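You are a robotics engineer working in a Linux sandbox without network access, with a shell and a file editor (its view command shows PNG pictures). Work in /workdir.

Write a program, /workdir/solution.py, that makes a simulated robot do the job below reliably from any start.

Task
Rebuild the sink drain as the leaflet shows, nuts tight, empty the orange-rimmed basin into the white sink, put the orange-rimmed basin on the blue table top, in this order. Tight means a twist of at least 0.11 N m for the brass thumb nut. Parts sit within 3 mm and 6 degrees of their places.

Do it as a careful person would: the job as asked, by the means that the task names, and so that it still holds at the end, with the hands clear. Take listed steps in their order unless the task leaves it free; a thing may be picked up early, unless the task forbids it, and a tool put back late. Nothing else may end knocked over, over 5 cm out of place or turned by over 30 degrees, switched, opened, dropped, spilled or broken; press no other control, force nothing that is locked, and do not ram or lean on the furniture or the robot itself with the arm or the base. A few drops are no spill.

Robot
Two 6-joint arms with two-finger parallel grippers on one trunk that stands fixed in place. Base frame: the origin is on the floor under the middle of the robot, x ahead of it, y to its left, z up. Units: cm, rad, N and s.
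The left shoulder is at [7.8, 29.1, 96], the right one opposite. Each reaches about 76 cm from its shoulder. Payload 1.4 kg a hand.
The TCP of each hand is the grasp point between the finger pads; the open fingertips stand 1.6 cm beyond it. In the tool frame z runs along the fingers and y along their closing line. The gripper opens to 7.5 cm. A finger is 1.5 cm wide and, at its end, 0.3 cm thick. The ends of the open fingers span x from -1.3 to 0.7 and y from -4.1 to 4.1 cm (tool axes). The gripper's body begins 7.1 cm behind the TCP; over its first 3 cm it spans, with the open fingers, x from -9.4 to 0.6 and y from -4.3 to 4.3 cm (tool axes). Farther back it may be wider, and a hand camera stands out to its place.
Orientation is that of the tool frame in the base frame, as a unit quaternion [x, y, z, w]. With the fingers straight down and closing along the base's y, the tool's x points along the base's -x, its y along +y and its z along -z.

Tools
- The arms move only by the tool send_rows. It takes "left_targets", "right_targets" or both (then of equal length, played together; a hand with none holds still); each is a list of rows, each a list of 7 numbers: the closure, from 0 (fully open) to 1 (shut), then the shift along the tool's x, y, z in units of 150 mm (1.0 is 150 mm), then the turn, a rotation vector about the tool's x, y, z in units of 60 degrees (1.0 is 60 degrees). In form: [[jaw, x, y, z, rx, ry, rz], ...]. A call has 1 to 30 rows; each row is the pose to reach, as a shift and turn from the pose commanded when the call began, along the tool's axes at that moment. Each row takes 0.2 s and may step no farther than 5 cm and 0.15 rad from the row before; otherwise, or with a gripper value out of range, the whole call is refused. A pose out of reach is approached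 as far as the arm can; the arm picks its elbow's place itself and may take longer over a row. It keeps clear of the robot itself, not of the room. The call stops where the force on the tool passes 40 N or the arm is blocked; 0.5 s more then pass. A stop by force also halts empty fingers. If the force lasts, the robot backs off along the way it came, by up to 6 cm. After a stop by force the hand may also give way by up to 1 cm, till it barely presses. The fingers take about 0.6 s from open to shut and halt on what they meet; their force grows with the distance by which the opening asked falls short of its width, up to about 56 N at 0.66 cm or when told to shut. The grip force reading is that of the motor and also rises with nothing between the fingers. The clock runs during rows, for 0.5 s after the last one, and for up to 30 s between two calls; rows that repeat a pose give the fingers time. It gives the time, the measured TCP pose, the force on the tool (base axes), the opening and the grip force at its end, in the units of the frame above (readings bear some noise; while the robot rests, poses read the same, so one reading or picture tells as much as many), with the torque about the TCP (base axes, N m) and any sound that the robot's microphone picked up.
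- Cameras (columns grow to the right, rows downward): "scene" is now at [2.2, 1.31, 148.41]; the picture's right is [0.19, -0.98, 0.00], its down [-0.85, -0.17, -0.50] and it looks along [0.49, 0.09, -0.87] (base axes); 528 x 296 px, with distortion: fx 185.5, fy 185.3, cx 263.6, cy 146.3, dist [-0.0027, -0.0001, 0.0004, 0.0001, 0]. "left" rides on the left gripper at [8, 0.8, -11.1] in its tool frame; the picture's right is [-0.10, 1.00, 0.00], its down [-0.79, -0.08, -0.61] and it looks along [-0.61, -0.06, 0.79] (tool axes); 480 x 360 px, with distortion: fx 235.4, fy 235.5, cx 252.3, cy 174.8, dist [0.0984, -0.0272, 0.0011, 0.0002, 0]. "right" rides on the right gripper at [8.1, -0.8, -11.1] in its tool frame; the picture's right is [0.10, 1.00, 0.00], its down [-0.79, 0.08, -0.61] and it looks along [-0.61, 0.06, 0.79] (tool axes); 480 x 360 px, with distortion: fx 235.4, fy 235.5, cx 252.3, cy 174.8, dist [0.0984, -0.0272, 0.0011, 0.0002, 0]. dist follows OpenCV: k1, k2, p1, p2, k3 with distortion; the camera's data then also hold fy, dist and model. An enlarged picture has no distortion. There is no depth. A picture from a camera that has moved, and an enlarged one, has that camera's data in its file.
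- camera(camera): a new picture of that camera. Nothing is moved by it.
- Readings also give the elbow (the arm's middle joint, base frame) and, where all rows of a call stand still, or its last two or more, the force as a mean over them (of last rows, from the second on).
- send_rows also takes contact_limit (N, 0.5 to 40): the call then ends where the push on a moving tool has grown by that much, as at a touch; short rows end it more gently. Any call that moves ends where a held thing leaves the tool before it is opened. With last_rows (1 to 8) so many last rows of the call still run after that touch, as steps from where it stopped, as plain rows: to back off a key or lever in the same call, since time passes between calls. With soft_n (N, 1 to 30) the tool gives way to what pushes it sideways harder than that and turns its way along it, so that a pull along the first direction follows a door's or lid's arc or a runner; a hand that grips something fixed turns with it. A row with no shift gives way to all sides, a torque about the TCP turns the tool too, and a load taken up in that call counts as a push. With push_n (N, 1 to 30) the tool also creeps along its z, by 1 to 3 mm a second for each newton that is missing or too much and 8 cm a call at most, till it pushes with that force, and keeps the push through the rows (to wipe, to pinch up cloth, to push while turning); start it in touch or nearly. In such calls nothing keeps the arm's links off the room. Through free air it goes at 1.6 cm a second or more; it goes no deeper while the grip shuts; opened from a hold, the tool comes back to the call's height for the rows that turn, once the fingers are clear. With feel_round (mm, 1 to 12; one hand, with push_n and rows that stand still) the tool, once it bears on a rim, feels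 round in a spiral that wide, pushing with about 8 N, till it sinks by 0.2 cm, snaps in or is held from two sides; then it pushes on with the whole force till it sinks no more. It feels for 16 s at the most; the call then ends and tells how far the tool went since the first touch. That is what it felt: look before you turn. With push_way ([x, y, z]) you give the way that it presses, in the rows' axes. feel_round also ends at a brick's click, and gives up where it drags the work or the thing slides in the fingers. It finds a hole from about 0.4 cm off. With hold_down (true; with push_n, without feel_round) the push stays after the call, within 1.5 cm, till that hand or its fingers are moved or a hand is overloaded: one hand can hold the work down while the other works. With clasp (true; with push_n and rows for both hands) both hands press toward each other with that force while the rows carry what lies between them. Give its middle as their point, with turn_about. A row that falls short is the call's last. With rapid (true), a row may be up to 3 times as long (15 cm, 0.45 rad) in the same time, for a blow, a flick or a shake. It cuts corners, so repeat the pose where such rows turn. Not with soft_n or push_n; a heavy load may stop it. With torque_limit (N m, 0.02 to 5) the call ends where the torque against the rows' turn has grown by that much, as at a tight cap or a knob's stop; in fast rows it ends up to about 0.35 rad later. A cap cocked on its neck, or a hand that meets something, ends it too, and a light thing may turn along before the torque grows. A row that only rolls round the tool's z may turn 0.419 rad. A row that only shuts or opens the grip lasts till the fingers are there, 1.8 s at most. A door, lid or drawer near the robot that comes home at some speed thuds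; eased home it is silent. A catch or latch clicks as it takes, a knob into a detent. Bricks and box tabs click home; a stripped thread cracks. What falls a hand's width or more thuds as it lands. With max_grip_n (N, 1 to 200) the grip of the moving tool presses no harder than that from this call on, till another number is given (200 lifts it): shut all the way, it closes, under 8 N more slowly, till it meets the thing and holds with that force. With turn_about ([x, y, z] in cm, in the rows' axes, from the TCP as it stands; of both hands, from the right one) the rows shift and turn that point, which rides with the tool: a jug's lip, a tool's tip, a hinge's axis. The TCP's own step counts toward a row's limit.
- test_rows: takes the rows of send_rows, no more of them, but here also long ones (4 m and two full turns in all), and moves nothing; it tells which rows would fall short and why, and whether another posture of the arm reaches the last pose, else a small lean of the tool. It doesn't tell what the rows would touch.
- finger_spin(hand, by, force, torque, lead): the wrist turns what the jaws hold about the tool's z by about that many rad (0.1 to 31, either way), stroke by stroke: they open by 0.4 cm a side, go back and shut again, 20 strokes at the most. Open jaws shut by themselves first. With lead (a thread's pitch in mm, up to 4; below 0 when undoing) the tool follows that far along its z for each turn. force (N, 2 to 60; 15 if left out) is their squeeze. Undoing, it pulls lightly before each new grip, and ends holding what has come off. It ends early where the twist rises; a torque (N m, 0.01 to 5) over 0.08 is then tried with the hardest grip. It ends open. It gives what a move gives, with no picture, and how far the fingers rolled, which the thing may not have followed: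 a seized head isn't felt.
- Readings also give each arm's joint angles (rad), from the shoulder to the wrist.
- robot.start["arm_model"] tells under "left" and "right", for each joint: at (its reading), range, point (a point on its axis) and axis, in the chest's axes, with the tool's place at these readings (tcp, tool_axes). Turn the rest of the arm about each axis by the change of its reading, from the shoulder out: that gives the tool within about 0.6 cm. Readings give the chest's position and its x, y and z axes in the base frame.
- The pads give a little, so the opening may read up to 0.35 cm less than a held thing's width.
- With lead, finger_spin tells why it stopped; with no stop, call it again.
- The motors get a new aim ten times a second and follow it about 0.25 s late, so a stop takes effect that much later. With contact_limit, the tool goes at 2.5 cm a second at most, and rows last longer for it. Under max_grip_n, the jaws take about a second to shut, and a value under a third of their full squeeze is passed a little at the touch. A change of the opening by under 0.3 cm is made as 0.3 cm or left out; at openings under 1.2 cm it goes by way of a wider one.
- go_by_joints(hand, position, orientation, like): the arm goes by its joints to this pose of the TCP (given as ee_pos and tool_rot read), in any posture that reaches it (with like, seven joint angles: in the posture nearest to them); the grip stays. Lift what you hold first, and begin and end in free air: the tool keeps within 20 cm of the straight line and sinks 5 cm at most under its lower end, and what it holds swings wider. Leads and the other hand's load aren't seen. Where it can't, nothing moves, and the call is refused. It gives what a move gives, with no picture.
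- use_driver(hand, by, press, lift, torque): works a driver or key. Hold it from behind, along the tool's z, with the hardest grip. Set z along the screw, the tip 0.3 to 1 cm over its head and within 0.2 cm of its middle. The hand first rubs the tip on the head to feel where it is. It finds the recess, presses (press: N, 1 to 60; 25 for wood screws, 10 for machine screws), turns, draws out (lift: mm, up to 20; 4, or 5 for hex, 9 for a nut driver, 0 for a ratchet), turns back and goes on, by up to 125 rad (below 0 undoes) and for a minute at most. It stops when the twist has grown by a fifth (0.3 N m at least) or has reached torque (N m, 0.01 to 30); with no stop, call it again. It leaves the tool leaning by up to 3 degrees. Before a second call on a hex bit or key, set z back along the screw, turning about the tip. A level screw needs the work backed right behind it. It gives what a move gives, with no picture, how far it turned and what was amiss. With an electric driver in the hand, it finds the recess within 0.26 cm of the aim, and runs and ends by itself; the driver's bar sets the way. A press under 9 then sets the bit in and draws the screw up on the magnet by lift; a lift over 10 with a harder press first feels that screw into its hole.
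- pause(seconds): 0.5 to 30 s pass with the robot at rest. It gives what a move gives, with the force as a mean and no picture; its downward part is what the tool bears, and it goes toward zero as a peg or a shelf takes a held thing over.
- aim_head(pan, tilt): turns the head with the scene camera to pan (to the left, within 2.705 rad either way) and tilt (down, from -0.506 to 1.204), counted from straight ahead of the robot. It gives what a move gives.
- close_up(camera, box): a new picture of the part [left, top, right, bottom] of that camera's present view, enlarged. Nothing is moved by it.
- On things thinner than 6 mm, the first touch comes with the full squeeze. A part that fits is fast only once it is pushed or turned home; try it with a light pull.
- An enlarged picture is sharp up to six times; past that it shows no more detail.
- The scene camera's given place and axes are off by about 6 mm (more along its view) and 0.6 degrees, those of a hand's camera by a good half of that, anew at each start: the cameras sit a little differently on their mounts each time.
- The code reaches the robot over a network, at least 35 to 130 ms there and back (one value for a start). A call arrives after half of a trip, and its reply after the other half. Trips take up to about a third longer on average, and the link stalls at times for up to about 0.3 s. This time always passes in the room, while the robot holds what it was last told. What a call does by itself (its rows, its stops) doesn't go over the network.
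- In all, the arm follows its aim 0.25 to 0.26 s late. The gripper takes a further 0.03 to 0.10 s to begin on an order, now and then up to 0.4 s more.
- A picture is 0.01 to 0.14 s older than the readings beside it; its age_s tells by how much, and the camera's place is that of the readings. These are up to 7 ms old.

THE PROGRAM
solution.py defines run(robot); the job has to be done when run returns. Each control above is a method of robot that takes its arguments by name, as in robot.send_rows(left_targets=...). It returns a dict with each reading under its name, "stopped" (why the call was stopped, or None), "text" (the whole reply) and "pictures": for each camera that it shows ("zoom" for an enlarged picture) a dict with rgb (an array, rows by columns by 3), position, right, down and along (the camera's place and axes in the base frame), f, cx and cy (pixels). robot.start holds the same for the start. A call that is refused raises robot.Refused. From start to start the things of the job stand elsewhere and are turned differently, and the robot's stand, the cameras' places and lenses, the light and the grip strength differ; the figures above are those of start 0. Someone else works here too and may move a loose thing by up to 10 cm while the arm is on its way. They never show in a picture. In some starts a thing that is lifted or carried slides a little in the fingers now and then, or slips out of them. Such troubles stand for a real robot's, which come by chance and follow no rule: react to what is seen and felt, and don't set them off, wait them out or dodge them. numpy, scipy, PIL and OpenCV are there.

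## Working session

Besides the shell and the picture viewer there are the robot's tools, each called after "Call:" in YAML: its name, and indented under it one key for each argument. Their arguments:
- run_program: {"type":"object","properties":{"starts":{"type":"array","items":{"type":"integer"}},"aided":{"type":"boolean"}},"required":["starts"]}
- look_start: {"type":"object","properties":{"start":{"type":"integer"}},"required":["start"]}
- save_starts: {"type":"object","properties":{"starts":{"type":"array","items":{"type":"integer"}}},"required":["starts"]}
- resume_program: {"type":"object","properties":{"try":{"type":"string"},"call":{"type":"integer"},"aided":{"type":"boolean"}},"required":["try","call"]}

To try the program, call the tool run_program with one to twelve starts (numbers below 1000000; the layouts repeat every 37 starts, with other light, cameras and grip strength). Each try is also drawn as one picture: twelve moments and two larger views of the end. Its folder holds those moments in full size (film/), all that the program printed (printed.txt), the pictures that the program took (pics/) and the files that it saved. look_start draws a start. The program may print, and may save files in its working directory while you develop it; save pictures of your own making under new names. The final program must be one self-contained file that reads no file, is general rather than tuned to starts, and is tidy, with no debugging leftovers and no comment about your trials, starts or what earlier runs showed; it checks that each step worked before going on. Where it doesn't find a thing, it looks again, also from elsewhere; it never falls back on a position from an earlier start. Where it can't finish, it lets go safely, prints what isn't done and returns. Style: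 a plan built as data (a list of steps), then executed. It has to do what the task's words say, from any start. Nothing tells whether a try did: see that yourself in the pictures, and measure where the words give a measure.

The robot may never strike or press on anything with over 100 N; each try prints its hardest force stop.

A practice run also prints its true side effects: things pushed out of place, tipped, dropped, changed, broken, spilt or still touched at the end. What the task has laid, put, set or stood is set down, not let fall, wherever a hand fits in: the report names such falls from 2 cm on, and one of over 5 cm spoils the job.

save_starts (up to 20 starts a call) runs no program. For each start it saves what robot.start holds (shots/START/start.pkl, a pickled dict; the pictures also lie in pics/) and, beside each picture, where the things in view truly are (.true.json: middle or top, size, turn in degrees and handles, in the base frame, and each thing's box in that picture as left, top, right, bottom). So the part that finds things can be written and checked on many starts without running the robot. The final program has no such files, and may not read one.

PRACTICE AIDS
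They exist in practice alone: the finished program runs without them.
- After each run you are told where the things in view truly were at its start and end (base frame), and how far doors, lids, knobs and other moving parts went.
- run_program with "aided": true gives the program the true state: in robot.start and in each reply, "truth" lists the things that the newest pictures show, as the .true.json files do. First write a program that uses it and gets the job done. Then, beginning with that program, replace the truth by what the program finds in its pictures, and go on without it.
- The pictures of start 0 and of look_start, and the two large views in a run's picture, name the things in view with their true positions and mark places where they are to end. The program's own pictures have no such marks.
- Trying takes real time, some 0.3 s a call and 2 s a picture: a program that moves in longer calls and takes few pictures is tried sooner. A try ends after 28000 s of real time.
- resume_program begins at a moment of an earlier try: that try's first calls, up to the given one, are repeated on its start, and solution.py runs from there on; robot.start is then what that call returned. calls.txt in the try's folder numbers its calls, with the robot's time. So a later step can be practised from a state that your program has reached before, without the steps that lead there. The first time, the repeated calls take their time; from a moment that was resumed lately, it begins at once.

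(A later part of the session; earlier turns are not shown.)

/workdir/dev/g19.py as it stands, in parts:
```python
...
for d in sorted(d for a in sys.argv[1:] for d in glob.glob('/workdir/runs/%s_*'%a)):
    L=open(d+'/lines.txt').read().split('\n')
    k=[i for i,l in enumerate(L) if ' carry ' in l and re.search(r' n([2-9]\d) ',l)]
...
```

```bash
cd /workdir/dev; cat src/f_basin.py src/g_plan.py; cat g12.py; cat wrap.py dbg.py s4.py
```

```text
# ------------------------------------------------------------------ the basin

BASIN_SHAPE = np.vstack([circle(BASIN_RADIUS, 10.2, 24), circle(14.5, BASIN_HEIGHT, 24), circle(12.2, 5.0, 24), circle(10.7, 0, 24)])
LIP = np.array([14.0, 0.0, 11.5])
BASIN_WEIGHT, USUAL_WATER = 2.5, 4.2        # N
RIM_DEPTH = 5.8
CARRY_Z = 79.0
POUR_Z = 70.0
BRINK, DRY_TILT, FULL_TILT = 0.7, 1.36, 1.55        # no water runs yet; the last has run; the tilt that is aimed for
THROW = np.array([2.8, -0.25, 0.0])         # where the stream lands, from the lip

# the tilt in each row: poured faster, the stream is wider than the drain; slower, it runs down the basin's wall
POUR_TILTS = np.interp(np.arange(1, 37), (0, 2, 4, 21, 30, 34, 36), (BRINK, 0.785, 0.835, 1.09, 1.28, 1.38, FULL_TILT))

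# the grip's angle from the lip, the lip's direction, and how far past the drain the lip is before the tilt begins
POURS = [(grip, direction, ahead) for grip in np.radians([-150, -142, -135, -127])
         for direction in np.radians(np.arange(-97.5, -40, 7.5)) for ahead in (10.0, 4.0)]


def rim_grip(depth=RIM_DEPTH):
    """The tool's pose astride the rim on the basin's x axis, slanting in under its skirt."""
    along = np.array([-np.sin(0.65), 0.0, -np.cos(0.65)])
    closing = np.array([np.cos(0.65), 0.0, -np.sin(0.65)])
    R = np.c_[np.cross(closing, along), closing, along] @ rot_y(-0.36)
    return Pose(np.array([14.2, 0.0, 10.85]) + depth * along, R) @ Pose(-TIP)


def sags(hand, q, basin, water):
    """How far the joints give under the basin at a pose: for its own weight, and for so much water."""
    points, axes, _ = chain(hand.side, q)
    downhill = -basin.R[2, :2] / max(np.sin(basin.tilt), 1e-6)
    pool = np.r_[downhill * np.interp(basin.tilt, (0, 0.2, 0.4, 1.3), (0, 4.2, 6.1, 10.5)), min(3.3, 0.8 + 3 * basin.tilt)]
    levers = basin([5.5 * UP, pool])[:, None] - hand.errors[6:9] - points
    moments = 0.01 * (levers[..., 0] * axes[:, 1] - levers[..., 1] * axes[:, 0])
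    return moments * JOINT_GIVE * [[BASIN_WEIGHT], [water * ramp(basin.tilt, 1.45, 0.95)]]


def basin_margin(site, hand, basin, held):
    """Above 0 where the arm can hold the basin at a pose, and both keep clear of everything."""
    tool = basin @ held.inverse()
    q = hand.joints_for(tool)
    if joint_room(q) < 0:
        return -1.0
    joints = chain(hand.side, q)[0]
    arm = np.vstack([np.linspace(joints[k], joints[k + 1], 6) for k in (1, 2, 3)] + [wrist_points(hand.side, q)])
    shape, body = basin(BASIN_SHAPE), tool(BODY_POINTS)
    command = q - sags(hand, q, basin, USUAL_WATER).sum(0)

    def off_other_arm(points):
        return level_distance(points, arm_root(-hand.side)).min() - 6.5

    clear = min(site.off_tap(np.vstack([shape, body])) - 1.5, site.off_tap(arm) - 5.0, site.before_leaflet(shape).min(),
                off_other_arm(shape), off_other_arm(body) - 1.0, off_other_arm(arm) - 5.0,
                (np.abs(shape) - CHEST).max(1).min(), shape[:, 0].min() - 12.0, body_clearance(tool),
                body_clearance(forward(hand.side, command)),
                body[:, 2].min() - RIM_Z - 1.5, arm[:, 2].min() - RIM_Z - 6.0,
                np.linalg.norm(shape[:, None] - arm, axis=-1).min() - 5.0)
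    return min(joint_room(q), joint_room(command), clear / 15)


def tilted(site, pour, tilt):
    """The basin's pose, its x axis through the grip, that sends the stream into the drain."""
    grip, direction, ahead = pour
    R = rot_z(direction)
    lip = site.drain + R[:, 0] * np.interp(tilt, (0, BRINK, 1.3, FULL_TILT), (ahead + 2.8, 0.0, 0.0, 1.8)) - R @ THROW
    basin = Pose(lip - R @ rot_y(tilt) @ LIP, R @ rot_y(tilt) @ rot_z(grip))
    points = basin(BASIN_SHAPE)
    least = np.maximum(max(POUR_Z, CARRY_Z - 13 * tilt), RIM_Z + 2.5 - 2.0 * np.maximum(0, site.in_sink(points) - 2.0))
    return basin.shifted(UP * (least - points[:, 2]).max())


def between(first, last):
    """Even steps from one pose of the basin to another."""
    return first.steps_to(last, 5.0, 0.25)


def least_margin(site, hand, poses, floor=0.0):
    least, held = 1.0, rim_grip().inverse()
    for pose in poses:
        least = min(least, basin_margin(site, hand, pose, held))
        if least <= floor:
            break
    return least


def plan_pour(site, hand, foot, tabs):
    """Where to grip the basin and how to tilt it, with the widest margins: the grip's direction and the pour."""
    pours = [(least_margin(site, hand, (tilted(site, pour, tilt) for tilt in (FULL_TILT, 0.0, BRINK, 1.27, 0.98, 0.35))), pour)
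             for pour in POURS]
    best = (0.0, None)
    for margin, pour in sorted(pours, key=lambda choice: -choice[0]):
        if margin <= best[0]:
            break
        over_sink = tilted(site, pour, 0.0)
        for yaw in np.arange(-np.pi, np.pi, 0.1):
            place = Pose(foot, rot_z(yaw))
            if abs(wrap(yaw - tabs, np.pi)) > 0.6 and hand.room(place @ rim_grip(-4.0)) > 0.05:
                lifted = place.shifted(UP * (CARRY_Z - TABLE_Z))
                merit = (min(margin, least_margin(site, hand, [place, lifted] + between(lifted, over_sink), best[0]))
                         - 0.01 * abs(wrap(yaw - over_sink.yaw)))
                best = (merit, (yaw, pour)) if merit > best[0] else best
    if best[1] is None:
        raise Trouble("the arm cannot pour from where the basin stands")
    return best[1]


def basin_in(site, view):
    """The foot of the basin that a picture shows on the table, or None."""
    places = grid(site.drain[:2] - (45, 85), site.drain[:2] + (50, 10), TABLE_Z, 0.5)
    foot, score = best_patch(places, patch_scores(view, "basin", places))
    if score < 0.3:
        return None
    found = fit(view, "basin", fit(view, "basin", Pose(foot), 0.8, 0.02).pose, 0.4, 0.02)
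    return found.pose.p if found.good() and found.pose.tilt < 0.1 and abs(found.pose.p[2] - TABLE_Z) < 3.5 else None


def find_basin(site):
    for reach in (0, 15):
        view = site.head_view(site.drain[0] + np.array([-25 - reach, 28 + reach]),
                              site.drain[1] + np.array([-68, -15 + reach]), [TABLE_Z, TABLE_Z + BASIN_HEIGHT])
        foot = basin_in(site, view)
        if foot is not None:
            return np.r_[foot[:2], TABLE_Z]
    raise Trouble("the basin was not found")


def grip_basin(site):
    """Shut the right hand on the basin's rim.  Gives the pour that this grip was chosen for."""
    hand = site.hands["right"]
    foot = find_basin(site)
    hand.ask_gap(5.0)
    site.go_to_see(hand, foot + BASIN_HEIGHT * UP, 0.0, 0.8, 36.0)
    view = hand.look()
    foot = basin_in(site, view)
    if foot is None:
        raise Trouble("the basin is not where it was seen")
    yaw, pour = plan_pour(site, hand, foot, find_tabs(view, foot))
    place = Pose(foot, rot_z(yaw))
    site.travel(hand, place @ rim_grip(-4.0))
    hand.creep(place @ rim_grip(-3.0))
    found = fit(hand.look(), "basin", place, 0.5, 0.01)
    if not found.good(0.5, 0.1) or norm(found.pose.p - place.p) > 2.5:
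        raise Trouble("the basin is not where it was seen")
    place = Pose(found.pose.p, place.R)
    for depth in (-1.5, 0.5, 2.5, 4.3, RIM_DEPTH):
        miss = hand.creep(place @ rim_grip(depth))
    site.basin_way, hand.held = [place], hand.pose().inverse() @ place
    hand.set_gap(0.0, rows=3, max_grip_n=200)
    if norm(miss) > 0.8 or not 1.5 < hand.gap < 3.4:
        raise Trouble("the fingers missed the basin's rim")
    hand.load = "basin"
    return pour


def under_load(site, hand, basin, share=1.0):
    """The command with which the arm, bearing a share of the basin's weight, has it at a pose."""
    q = hand.joints_for(basin @ hand.held.inverse())
    if q is None:
        raise Trouble("the basin is out of the arm's reach")
    return forward(hand.side, q - share * sags(hand, q, basin, site.water).sum(0))


def carry(site, poses, shares=1.0):
    """Take the basin through poses, one in each row.  True if the arm was not stopped."""
    hand = site.hands["right"]
    done = hand.send([under_load(site, hand, *step) for step in zip(poses, np.broadcast_to(shares, len(poses)))])
    if done:
        hand.goal = poses[-1] @ hand.held.inverse()
    elif np.isscalar(shares):
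        hand.command = hand.aim = under_load(site, hand, hand.goal @ hand.held)
    return done


def shift_weight(site, first, last, lift=0.0):
    """Change the share of the standing basin's weight that the arm bears.  True if it was not stopped."""
    return all(carry(site, [site.basin_way[0].shifted(UP * lift * ramp(share, 0.67, 1.0)) for share in shares], shares)
               for shares in np.linspace(first, last, 7)[1:].reshape(3, 2))


def carry_to(site, pose, speed=8.0, watch=False):
    """Take the basin to a pose on a straight line, in short calls, between which the grip is checked."""
    hand = site.hands["right"]
    for _ in range(3):
        poses, whole = (hand.goal @ hand.held).steps_to(pose, 0.2 * speed, 0.01 * speed), True
        while poses and whole and hand.holds():
            poses, whole = poses[8:], carry(site, poses[:8])
            if watch:
                sight_basin_held(hand)
        if whole:
            return
    raise Trouble("the arm was stopped with the basin")


def weigh(site, hand):
    """Tell from how far the joints give how much water the basin holds."""
    q = hand.joints_at(hand.reading())
    own, each_newton = sags(hand, q, hand.pose() @ hand.held, 1.0)
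    site.water = max(0.0, float((q - inverse(hand.side, hand.command) - own) @ each_newton / (each_newton @ each_newton)))


def sight_basin_held(hand):
    """See by its far rim how the basin has swung in the fingers, and take that into account."""
    view = hand.look()
    pivot = view.tool(-UP)
    found = fit(view, "basin", view.tool @ hand.held, 0.1, (0.03, 0.1),
                lambda points: np.linalg.norm(points - pivot, axis=1) > 19, pivot)
    held = view.tool.inverse() @ found.pose
    if not found.good(0.3, 0.1) or hand.gap < 1.5 or norm(held.axis - rim_grip().inverse().axis) > 0.25:
        raise Trouble("the basin slid in the fingers")
    hand.held = held


def pour_out(site, pour):
    """Lift the gripped basin, bring it over the sink, and tilt it evenly till it is empty."""
    hand, place = site.hands["right"], site.basin_way[0]
    if not shift_weight(site, 0.0, 1.0, lift=1.2):
        hand.load = None
        raise Trouble("the arm was stopped as it took the basin's weight")
    for height in (2.5, CARRY_Z - TABLE_Z):
        carry_to(site, place.shifted(UP * height), 3.0, watch=True)
        weigh(site, hand)
    site.basin_way.append(place.shifted(UP * (CARRY_Z - TABLE_Z)))
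    for tilt in (0.0, BRINK / 2, BRINK):
        carry_to(site, tilted(site, pour, tilt), watch=True)
        site.basin_way.append(tilted(site, pour, tilt))
    whole = carry(site, [tilted(site, pour, tilt) for tilt in POUR_TILTS])
    site.link.call("pause", seconds=3.0)
    reached = (hand.pose() @ hand.held).tilt
    site.basin_way += [tilted(site, pour, tilt) for tilt in (1.0, 1.28) if tilt < reached]
    sight_basin_held(hand)
    if not whole or (hand.pose() @ hand.held).tilt < DRY_TILT:
        raise Trouble("the basin was not tilted far enough")
    site.water = 0.0


def set_basin_down(site):
    """Take the basin back the way it came, set it down, and draw the fingers off its rim."""
    hand = site.hands["right"]
    if not site.basin_way:
        return
    while len(site.basin_way) > 1:
        carry_to(site, site.basin_way[-1])
        site.basin_way.pop()
    carry_to(site, site.basin_way[0].shifted(UP * 0.3), 3.0)
    if hand.holds():
        shift_weight(site, 1.0, 0.0)
    hand.load, site.basin_way = None, []
    hand.set_gap(5.0, rows=3)
    hand.move(hand.goal @ rim_grip().inverse() @ rim_grip(-4.0), 5.0)


def empty_basin(site):
    for tries_left in (3, 2, 1, 0):
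        try:
            return pour_out(site, grip_basin(site))
        except Trouble:
            if not tries_left:
                raise
            set_basin_down(site)


def put_basin_down(site):
    """Set the basin down where it stood, and check that it stands there."""
    set_basin_down(site)
    foot = find_basin(site)
    if abs(foot[1] - site.drain[1]) > TABLE_SIDE - 5 or site.in_sink(foot) > -8:
        raise Trouble("the basin does not stand on the table top")


# ------------------------------------------------------------------ the plan

def clear_hands(site):
    for hand in site.hands.values():
        site.park(hand)


PLAN = [
    ("find the drain", find_drain, ()),
    ("calibrate the right arm", calibrate, ("right",)),
    ("calibrate the left arm", calibrate, ("left",)),
    ("put in the trap cup", put_in, ("cup",)),
    ("put in the float ball and centre it", put_in, ("ball", MIDDLE, centre_ball)),
    ("put in the seal ring", put_in, ("ring",)),
    ("put in the dip funnel", put_in, ("funnel",)),
    ("put in the hair sieve", put_in, ("sieve",)),
    ("put on the grate", put_in, ("grate",)),
    ("put on the first nut and tighten it", put_in, ("nut", STUDS[0], tighten)),
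    ("put on the second nut and tighten it", put_in, ("nut", STUDS[1], tighten)),
    ("empty the basin into the sink", empty_basin, ()),
    ("put the basin on the table top", put_basin_down, ()),
    ("take the hands away", clear_hands, ()),
]


def give_up(site):
    """Set down whatever is held, and take the hands away."""
    for hand in site.hands.values():
        try:
            if hand.name == "right":
                set_basin_down(site)
            if hand.holds():
                set_aside(site, hand)
            hand.load = None
            site.park(hand)
        except Trouble as trouble:
            print("The %s hand is not clear: %s." % (hand.name, trouble))


def run(robot):
    site = Site(robot)
    for done, (_, step, arguments) in enumerate(PLAN):
        try:
            step(site, *arguments)
        except Trouble as trouble:
            give_up(site)
            print("Stopped, as %s.  Not done: %s." % (trouble, "; ".join(name for name, *_ in PLAN[done:])))
            return
from th import *
import json,sys
R=Run('41.1'); site=site_at(R,'3')
for h in site.hands.values(): h.errors[:]=0; h.failed=[]
order=['cup','ball','ring','funnel','sieve','grate','nut']
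ext=[]
for s in map(int,sys.argv[1:]):
    T=json.load(open('/workdir/shots/%d/pics/000_scene.true.json'%s))['things']
    top=[t for t in T if 'table' in t['name']][0]['top']; site.drain=np.array([top[0]-11,top[1],67.]); site.leaflet=None
    P=[(t['name'].split()[-1],np.r_[t['centre'][:2],74.],np.radians(t['yaw'])) for t in T if t['name'].split()[-1] in order]
    P.sort(key=lambda p:order.index(p[0])); out=[]; n=0
    for k,(kind,foot,yaw) in enumerate(P):
        site.loose=[(a,b) for a,b,_ in P[k:]]
        target=site.drain+(STUDS[n] if kind=='nut' else 0); n+=kind=='nut'
        place=Pose(foot,rot_z(yaw)); c=best_hand(site,kind,place,target); tag=''
        if c is None: c=best_hand(site,kind,place); tag='RELAY'
        if c is None: out.append('%s(%.0f,%.0f) NONE'%(kind,*foot[:2])); continue
        h,(cost,hd,lean)=c; pose=place.with_yaw(0)@grip_pose(kind,hd,lean)
        if cost>1 or tag: out.append('%s(%.0f,%.0f) %s%s c%.1f h%.1f l%.2f show%.1f'%(kind,*foot[:2],tag,h.name[0],cost,hd,lean,shown(h,kind,pose,foot)))
    print(s,site.drain[:2],len(P),' | '.join(out),flush=True)

# ---- logging wrappers
def short(x):
    if isinstance(x, Site): return ''
    if isinstance(x, Hand): return x.name[0].upper()
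    if isinstance(x, View): return 'p%s' % x.index
    if isinstance(x, Pose): return 'P%s t%.2f' % (x.p, x.tilt)
    if isinstance(x, float): return '%.2f' % x
    if isinstance(x, (tuple, list)): return '(' + ' '.join(short(v) for v in x[:6]) + ')'
    if callable(x): return 'f'
    return str(x)
CUR = ['']
def tt():
    t = truth(None) if CALLS else {}
    return ' '.join('%s%s y%s t%s' % (n, np.array(t[n]['centre']), t[n]['yaw'], t[n]['tilt']) for n in t if n.rstrip('2') == CUR[0])
def logged(name, before=False):
    f = globals()[name]
    def g(*a, **k):
        if before: say('>', name, *[short(x) for x in a])
        t = time.process_time(); r = f(*a, **k); t = time.process_time() - t
        say('<', name, *([] if before else [short(x) for x in a]), '=', short(r), '(%.1fs)' % t if t > 1 else '', tt())
        return r
    globals()[name] = g
for _n in 'roll_ball take lower_in let_go set_aside lower_to grip_basin set_basin_down'.split(): logged(_n, True)
for _n in 'best_hand sight_part sight_drain sight_in_drain best_stroke plan_pour basin_in find_basin find_studs find_holes'.split(): logged(_n)
def _tinit(self, *a):
    Exception.__init__(self, *a); say('TROUBLE', *a, tt())
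Trouble.__init__ = _tinit
def method(cls, name, text):
    f = getattr(cls, name)
    def g(self, *a, **k):
        r = f(self, *a, **k); say(name, text(self, r, *a), tt()); return r
    setattr(cls, name, g)
def heldtxt(h): return '' if h.load is None else 'held %s ax%s' % ((h.pose() @ h.held).p, np.degrees((h.pose() @ h.held).axis[:2]).round(1))
method(Hand, 'creep', lambda h, r, *a: '%s tip %s miss %s F %s gap %.2f %s' % (h.name[0], h.pose()(TIP), r, h.force.round(0), h.gap, heldtxt(h)))
_carry = carry
def carry(site, poses, *a):
    r = _carry(site, poses, *a); h = site.hands['right']; want = poses[-1] @ h.held.inverse()
    say('carry', r, 'n%d miss %s %.3f lag %.1f F %s gap %.2f w %.1f %s' % (len(poses), want.p - h.pose().p, norm(turn_of(want.R @ h.pose().R.T)), norm(h.command.p - h.reading().p), h.force.round(0), h.gap, site.water, heldtxt(h)), tt()); return r
method(Hand, 'set_gap', lambda h, r, *a: '%s %.2f -> %.2f %.0fN' % (h.name[0], a[0], h.gap, h.grip_force))
method(Hand, 'calibrate', lambda h, r, *a: '%s n%d %s %s' % (h.name[0], len(h.sightings), np.degrees(h.errors[:6]).round(1), h.errors[6:9]))
method(Hand, 'find_tips', lambda h, r, *a: '%s %s' % (r, h.tip_in_camera is not None and h.mount(h.tip_in_camera)))
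_sbh = sight_basin_held
def sight_basin_held(hand):
    try: _sbh(hand)
    finally: f = FITS[-1]; say('sight_basin_held sup %.2f seen %.2f swing %s tilt %.1f' % (f['support'], f['seen'], np.degrees(turn_of(rim_grip().R @ hand.held.R)).round(1), np.degrees((hand.pose() @ hand.held).tilt)), tt())
method(Site, 'survey', lambda s, r, *a: ' '.join('%s%s' % (k, p[:2].round(1)) for k, p in s.loose))
_sh = sight_held
def sight_held(hand, view):
    old = hand.held; r = _sh(hand, view); say('sight_held', r, 'p%s moved %s' % (view.index, hand.held.p - old.p), heldtxt(hand), 'yaw %.1f' % np.degrees((hand.pose() @ hand.held).yaw), tt()); return r
_follow = Hand.follow
def follow(self, poses, speed=12.0, rest=0, **o):
    r = _follow(self, poses, speed, rest, **o)
    if 'torque_limit' in o: say('stroke', r, 'heading %.2f gap %.2f grip %.0f T %s F %s z %.2f' % (heading_of(self.pose()), self.gap, self.grip_force, self.link.last[self.name + '_wrist_torque'], self.force.round(0), self.pose()(TIP)[2]), tt())
    return r
Hand.follow = follow
STEPS = None
BY_START = {}
EE = {0: (29.26, 16.11, 101.19), 1: (25.6, 47.2, 101.08), 2: (26.57, 45.55, 101.03), 3: (22.43, 49.99, 101.08), 4: (26.43, 46.28, 101.13), 5: (27.91, 43.58, 100.97), 6: (29.14, 16.3, 101.2), 7: (29.29, 16.16, 101.21), 8: (30.39, 13.89, 101.24), 9: (26.51, 6.74, 101.23), 10: (19.71, 52.44, 101.11), 11: (25.96, 46.25, 100.84), 12: (22.08, 49.94, 101.27), 13: (32.97, 31.69, 101.21), 14: (32.52, 22.45, 101.18), 15: (26.34, 45.67, 100.9), 16: (27.18, 44.62, 101.02), 17: (29.65, 15.38, 101.21), 18: (31.72, 23.6, 101.22), 19: (25.73, 9.0, 101.22)}
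STATE_NAME = None
def run(robot):
    try:
        site = Site(robot) if STATE is None else resumed(robot)
        steps = BY_START.get(min(EE, key=lambda k: norm(np.array(EE[k]) - robot.start['left_ee_pos'])), STEPS) if STATE is None else STEPS
        if isinstance(steps, tuple): steps, opts = steps; globals().update(opts)
        first = 0 if STATE is None else int(STATE_NAME)
        for k, (name, step, arguments) in enumerate(PLAN):
            if k < first or steps is not None and k not in steps: continue
            checkpoint(str(k), site); say('=====', name)
            CUR[0] = arguments[0] if step is put_in else 'basin' if 'basin' in name else ''
            try: step(site, *arguments)
            except Trouble as trouble:
                say('FAILED', name, trouble, loud=True); dump(); give_up(site); return
            dump()
        say('DONE', loud=True)
    except Exception:
        say(traceback.format_exc()[-900:], loud=True)
    finally: dump()

# ================= development wrapper (not part of the final program)
import pickle, time, traceback, copy
np.set_printoptions(precision=2, suppress=True, linewidth=220)
CALLS, FITS, NPIC, CHECK = [], [], [3], {}
_call = Link.call
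def call(self, control, **a):
    r = _call(self, control, **a)
    for p in r.get('pictures', {}).values():
        p['index'] = NPIC[0]; NPIC[0] += 1
    extra = [l for l in r['text'].split('\n') if not l.startswith(('left_', 'right_', 'chest', 'head', 'clock')) and 'joints allow' not in l and not (l.startswith('stops so far') and ';' not in l)] if 'left_ee_pos' in r else []
    CALLS.append((control, a, {k: v for k, v in r.items() if k not in ('pictures',)}))
    if extra: say('  >>', control, '; '.join(extra)[:260])
    return r
Link.call = call
def clock(): return next((c[2]['clock'] for c in CALLS[::-1] if 'clock' in c[2]), 0)
LINES = []
def say(*a, loud=False):
    line = '[%d %.0fs p%d] ' % (len(CALLS), clock(), NPIC[0] - 1) + ' '.join(str(x) if not isinstance(x, float) else '%.2f' % x for x in a)
    LINES.append(line)
    if loud or LOUD: print(line)
LOUD = False
_vinit = View.__init__
def vinit(self, picture, white=None):
    _vinit(self, picture, white); self.index = picture.get('index')
View.__init__ = vinit
_bal = View.balance
def bal(self, white): _bal(self, white); self.white = white
View.balance = bal
def pack(x):
    if isinstance(x, Pose): return ('Pose', x.p, x.R)
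    return x
def meta(view): return {k: pack(v) for k, v in view.__dict__.items() if k not in ('raw', 'image')}
_fit = fit
def fit(view, kind, guess, spread, tilt=0.02, mask=None, pivot=None, rims=None):
    f = _fit(view, kind, guess, spread, tilt, mask, pivot)
    FITS.append(dict(view=meta(view), kind=kind, guess=pack(guess), spread=spread, tilt=tilt, rims=rims and [tuple(r.__dict__.values()) for r in rims], pose=pack(f.pose), support=f.support, seen=f.seen, error=f.error, call=len(CALLS)))
    LINES.append('      fit#%d p%s %s at %s d %s tilt %s sup %.2f seen %.2f err %.2f' % (len(FITS) - 1, view.index, kind, f.pose.p, f.pose.p - guess.p, np.degrees(f.pose.axis[:2]).round(1), f.support, f.seen, f.error))
    return f
def truth(link):
    T = {}
    for t in CALLS[-1][2].get('truth', []) if CALLS else link.first.get('truth', []):
        n = t['name'].split()[-1]
        T[n + '2' if n in T else n] = t
    return T
def tr(link, n):
    t = truth(link).get(n)
    return None if t is None else (t['centre'], t['yaw'], t['tilt'])
def dump():
    pickle.dump(dict(calls=CALLS, fits=FITS, check=CHECK, npic=NPIC[0]), open('log.pkl', 'wb'))
    open('lines.txt', 'w').write('\n'.join(LINES) + '\n')
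import base64, zlib
def freeze(x, memo):
    if isinstance(x, Link): return ('@link',)
    if type(x).__module__ == Pose.__module__ and not isinstance(x, type):
        if id(x) in memo: return ('@ref', id(x))
        memo[id(x)] = x
        return ('@obj', id(x), type(x).__name__, {k: freeze(v, memo) for k, v in x.__dict__.items()})
    if isinstance(x, dict): return {k: freeze(v, memo) for k, v in x.items()}
    if isinstance(x, list): return [freeze(v, memo) for v in x]
    if isinstance(x, tuple): return ('@tuple', [freeze(v, memo) for v in x])
    return x
def thaw(x, link, memo):
    if isinstance(x, tuple):
        if x[0] == '@link': return link
        if x[0] == '@ref': return memo[x[1]]
        if x[0] == '@tuple': return tuple(thaw(v, link, memo) for v in x[1])
        o = memo[x[1]] = object.__new__(globals()[x[2]]); o.__dict__.update({k: thaw(v, link, memo) for k, v in x[3].items()}); return o
    if isinstance(x, dict): return {k: thaw(v, link, memo) for k, v in x.items()}
    if isinstance(x, list): return [thaw(v, link, memo) for v in x]
    return x
BASE = [0]
def checkpoint(name, site):
    CHECK[name] = dict(call=BASE[0] + len(CALLS), site=freeze(site, {}), last={k: v for k, v in site.link.last.items() if k not in ('pictures', 'text')},
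                       first={'pictures': {c: dict(p, rgb=np.zeros(p['rgb'].shape, np.uint8)) for c, p in site.link.first['pictures'].items()}})
    say('CHECK', name, 'call', BASE[0] + len(CALLS))
STATE = None
def resumed(robot):
    c = pickle.loads(zlib.decompress(base64.b64decode(STATE))); link = Link(robot); link.first = dict(c['first'], truth=robot.start.get('truth', []))
    link.last = robot.start if 'left_ee_pos' in robot.start else c['last']; BASE[0] = c['call']
    return thaw(c['site'], link, {})
_clear = clear_hands
def clear_hands(site):
    _clear(site); site.enlarged(drum(site.drain, 25.0, 10.0))
PLAN[-1] = (PLAN[-1][0], clear_hands, ())
```

```bash
cd /workdir; grep -l "" runs/04*/lines.txt runs/05*/lines.txt | wc -l; grep "TROUBLE" runs/04[3-9]*/lines.txt runs/05*/lines.txt | sed -e 's/runs\///; s/\/lines.txt//' | cut -c1-170 | awk -F'TROUBLE' '{print $1 $2}' | grep -v "not get tight" | head -90
```

```text
76
043_start11:[83 154s p26]  the ball is not where it was seen ball[21.4 16.  75.1] y162.0 t0
043_start11:[90 176s p28]  the ball is not where it was seen ball[21.4 16.  75.1] y162.0 t0
043_start11:[97 198s p30]  the ball is not where it was seen ball[21.4 16.  75.1] y162.0 t0
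043_start11:[104 220s p32]  the ball is not where it was seen ball[21.4 16.  75.1] y162.0 t0
043_start11:[111 243s p34]  the ball is not where it was seen ball[21.4 16.  75.1] y162.0 t0
043_start11:[118 265s p36]  the ball is not where it was seen ball[21.4 16.  75.1] y162.0 t0
043_start11:[125 287s p38]  the ball is not where it was seen ball[21.4 16.  75.1] y162.0 t0
043_start3:[46 96s p19]  the cup is not where it was seen cup[53.8 39.3 76. ] y-180.0 t0
043_start3:[509 710s p84]  the grate does not go in grate[46.9  4.9 71. ] y-94.0 t0
043_start3:[524 730s p86]  the grate does not go in grate[47.2  4.5 71. ] y-94.0 t0
043_start3:[532 743s p87]  the grate needs another grip grate[36.9 -1.  67.9] y-170.0 t0
043_start3:[565 794s p94]  the grate does not go in grate[47.3  4.8 71. ] y-143.0 t0
043_start3:[580 814s p96]  the grate does not go in grate[47.   4.6 71.1] y-143.0 t1
043_start3:[588 825s p97]  the grate needs another grip grate[36.6 -0.8 67.9] y-170.0 t0
043_start3:[621 878s p104]  the grate does not go in grate[47.1  4.7 70.9] y-94.0 t1
043_start8:[464 669s p80]  the grate does not go in grate[42.1 -0.3 71.1] y91.0 t1
043_start8:[479 690s p82]  the grate does not go in grate[42.4 -0.2 71. ] y91.0 t1
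043_start8:[487 701s p83]  the grate needs another grip grate[31.9 -6.1 67.9] y79.0 t0
043_start8:[520 758s p90]  the grate does not go in grate[42.3 -0.5 70.9] y21.0 t0
043_start8:[535 779s p92]  the grate does not go in grate[42.2 -0.4 71. ] y21.0 t0
043_start8:[543 792s p93]  the grate needs another grip grate[32.  -6.  67.9] y67.0 t0
043_start9:[49 95s p21]  the cup is not where it was seen cup[20.7 32.9 76. ] y-152.0 t0
043_start9:[54 104s p23]  the cup is not where it was seen cup[20.7 32.9 76. ] y-152.0 t0
043_start9:[59 113s p25]  the cup is not where it was seen cup[20.7 32.9 76. ] y-152.0 t0
043_start9:[64 123s p27]  the cup is not where it was seen cup[20.7 32.9 76. ] y-152.0 t0
043_start9:[69 132s p29]  the cup is not where it was seen cup[20.7 32.9 76. ] y-152.0 t0
043_start9:[74 141s p31]  the cup is not where it was seen cup[20.7 32.9 76. ] y-152.0 t0
043_start9:[79 150s p33]  the cup is not where it was seen cup[20.7 32.9 76. ] y-152.0 t0
044_start14:[105 154s p24]  the grate does not go in grate[46.7 -0.2 70.9] y-89.0 t1
044_start14:[122 186s p26]  the grate does not go in grate[46.9 -0.5 70.8] y-90.0 t1
044_start14:[169 226s p28]  the grate does not go in grate[46.7 -0.4 71.1] y-89.0 t1
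044_start14:[423 482s p44]  the grate does not go in grate[46.8 -0.7 71. ] y-90.0 t1
044_start14:[470 524s p46]  the grate does not go in grate[46.7  0.  71. ] y-89.0 t1
044_start14:[544 600s p55]  the nut does not go in nut[46.9  3.5 70.4] y36.0 t1 nut2[42.  52.8 74.7] y-114.0 t0
044_start14:[607 662s p59]  the nut does not go in nut[46.8  3.6 70.4] y36.0 t1 nut2[42.  52.8 74.7] y-114.0 t0
044_start15:[217 260s p30]  the grate does not go in grate[42.1 -5.7 70.7] y89.0 t1
044_start15:[234 290s p32]  the grate does not go in grate[41.9 -5.6 70.8] y89.0 t1
044_start15:[281 326s p34]  the grate does not go in grate[41.8 -5.4 71. ] y90.0 t1
044_start15:[584 598s p57]  the nut does not go in nut[47.6 23.7 74.7] y-132.0 t0 nut2[42.2 -1.2 70.1] y136.0 t1
044_start15:[631 634s p59]  the nut does not go in nut[47.6 23.7 74.7] y-132.0 t0 nut2[42.1 -1.4 70.4] y148.0 t1
044_start15:[709 709s p65]  the nut does not go in nut[47.6 23.7 74.7] y-132.0 t0 nut2[41.8 -1.5 70.2] y149.0 t1
044_start15:[818 800s p69]  the nut does not go in nut[47.6 23.7 74.7] y-132.0 t0 nut2[42.1 -1.4 70.2] y149.0 t1
044_start17:[150 201s p34]  the grate does not go in grate[46.3 -4.7 71. ] y91.0 t1
044_start17:[365 432s p48]  the grate does not go in grate[47.2 -4.9 70.7] y90.0 t1
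044_start17:[526 595s p67]  the nut does not go in nut[50.8 26.8 74.7] y-169.0 t0 nut2[47.2 -1.3 70. ] y125.0 t2
044_start17:[620 682s p71]  the nut does not go in nut[50.8 26.8 74.7] y-169.0 t0 nut2[47.2 -1.1 70. ] y125.0 t1
044_start18:[170 230s p36]  the grate does not go in grate[42.1  4.6 71. ] y-89.0 t1
044_start18:[349 396s p57]  the nut does not go in nut[20.9 37.7 74.7] y103.0 t0 nut2[41.8  8.6 70.5] y-162.0 t0
044_start18:[396 446s p61]  the nut does not go in nut[20.9 37.7 74.7] y103.0 t0 nut2[42.3  8.5 70.3] y-163.0 t0
044_start18:[487 535s p67]  the nut does not go in nut[20.9 37.7 74.7] y103.0 t0 nut2[42.5  8.5 70.4] y-164.0 t1
044_start19:[228 301s p36]  the grate does not go in grate[ 42.2 -10.   70.6] y90.0 t2
044_start19:[277 361s p40]  the grate does not go in grate[ 42.2 -10.1  70.5] y90.0 t1
044_start19:[378 468s p50]  the right arm did not get where it should nut[29.6 40.9 74.7] y-169.0 t0 nut2[21.3  8.4 74.7] y-79.0 t0
044_start3:[111 176s p28]  the grate does not go in grate[47.5  4.5 71. ] y-90.0 t1
044_start3:[457 502s p61]  the nut does not go in nut[32.6 47.4 74.7] y-66.0 t0 nut2[47.5  8.6 70.3] y62.0 t1
044_start4:[152 196s p32]  the grate does not go in grate[51.6 -9.9 70.8] y-87.0 t1
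044_start4:[223 262s p34]  the grate does not go in grate[ 51.6 -10.6  70.6] y-89.0 t1
044_start4:[240 294s p36]  the grate does not go in grate[ 51.4 -10.4  70.6] y-88.0 t1
044_start4:[287 332s p38]  the grate does not go in grate[ 51.4 -10.2  70.8] y-88.0 t1
044_start4:[304 363s p40]  the grate does not go in grate[ 51.6 -10.6  70.7] y-89.0 t1
044_start4:[351 402s p42]  the grate does not go in grate[ 51.6 -10.3  70.8] y-87.0 t1
044_start4:[460 498s p46]  the grate does not go in grate[ 51.6 -10.1  70.7] y-88.0 t1
044_start4:[594 625s p63]  the nut does not go in nut[47.2 35.8 74.7] y-164.0 t0 nut2[51.6 -6.3 70.1] y-163.0 t1
044_start4:[665 691s p65]  the nut does not go in nut[47.2 35.8 74.7] y-164.0 t0 nut2[51.5 -6.7 69.5] y-162.0 t1
044_start4:[728 750s p69]  the nut does not go in nut[47.2 35.8 74.7] y-164.0 t0 nut2[51.6 -6.4 70.2] y-163.0 t1
044_start8:[261 324s p42]  the grate does not go in grate[42.4  0.2 70.8] y91.0 t2
044_start8:[278 356s p44]  the grate does not go in grate[42.1  0.1 70.8] y90.0 t2
044_start8:[428 500s p59]  the nut does not go in nut[41.5  4.  70.4] y11.0 t1 nut2[40.2 23.4 74.7] y-88.0 t0
044_start8:[454 530s p63]  the nut does not go in nut[42.1  3.5 70.3] y10.0 t1 nut2[40.2 23.4 74.7] y-88.0 t0
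044_start8:[555 628s p73]  the nut does not go in nut[42.5  4.1 70.3] y21.0 t0 nut2[40.2 23.4 74.7] y-88.0 t0
047_start11:[84 149s p26]  the ball is not where it was seen ball[21.4 16.  75.1] y162.0 t0
047_start11:[98 182s p29]  the right hand was stopped ball[21.4 16.  75.1] y162.0 t0
047_start11:[240 391s p55]  the sieve is not where it was seen sieve[36.6 13.2 74.7] y177.0 t0
047_start16:[134 238s p35]  the ring is not where it was seen ring[43.2 17.7 74.4] y-112.0 t0
047_start16:[245 403s p53]  the sieve slipped out of the fingers sieve[59.8 17.5 74.7] y-24.0 t0
047_start16:[448 862s p83]  the nut is not between the fingers nut[51.9 -6.1 67.5] y21.0 t0 nut2[ 53.7 -13.1  67.5] y-23.0 t0
047_start19:[183 295s p39]  the ring is not where it was seen ring[23.6 14.4 74.4] y-109.0 t0
047_start19:[321 505s p70]  the nut is not where it was seen nut[29.6 40.9 74.7] y-169.0 t0 nut2[21.3  8.4 74.7] y-79.0 t0
047_start19:[415 804s p80]  the nut is not where it was seen nut[33.9 34.4 74.7] y-152.0 t0 nut2[41.9 -6.1 67.5] y2.0 t0
047_start3:[186 288s p48]  the sieve is not where it was seen sieve[37.1 33.8 74.7] y-74.0 t0
047_start9:[122 195s p32]  the ball is not seated ball[39.7 -7.5 69.7] y154.0 t10
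047_start9:[147 256s p39]  the ball was not found ball[ 15.9 -51.8  96.4] y56.0 t14
047_start9:[171 319s p46]  the ball was not found ball[ 15.6 -51.8  96.7] y56.0 t14
047_start9:[183 360s p49]  the ball is not where it was seen ball[ 16.  -51.9  96.8] y56.0 t14
047_start9:[207 421s p56]  the ball was not found ball[ 15.9 -51.8  96.5] y56.0 t14
047_start9:[231 483s p63]  the ball was not found ball[ 16.2 -51.8  96.5] y56.0 t14
047_start9:[255 546s p70]  the ball was not found ball[ 15.9 -52.   96.4] y56.0 t14
048_start44:[171 270s p39]  the ring slipped out of the fingers ring[47.1 -4.9 64.9] y-178.0 t15
048_start44:[189 305s p44]  the ring is not where it was seen ring[47.1 -4.9 64.9] y-178.0 t15
048_start44:[208 354s p49]  the ring is not where it was seen ring[47.1 -4.9 64.9] y-178.0 t15
```

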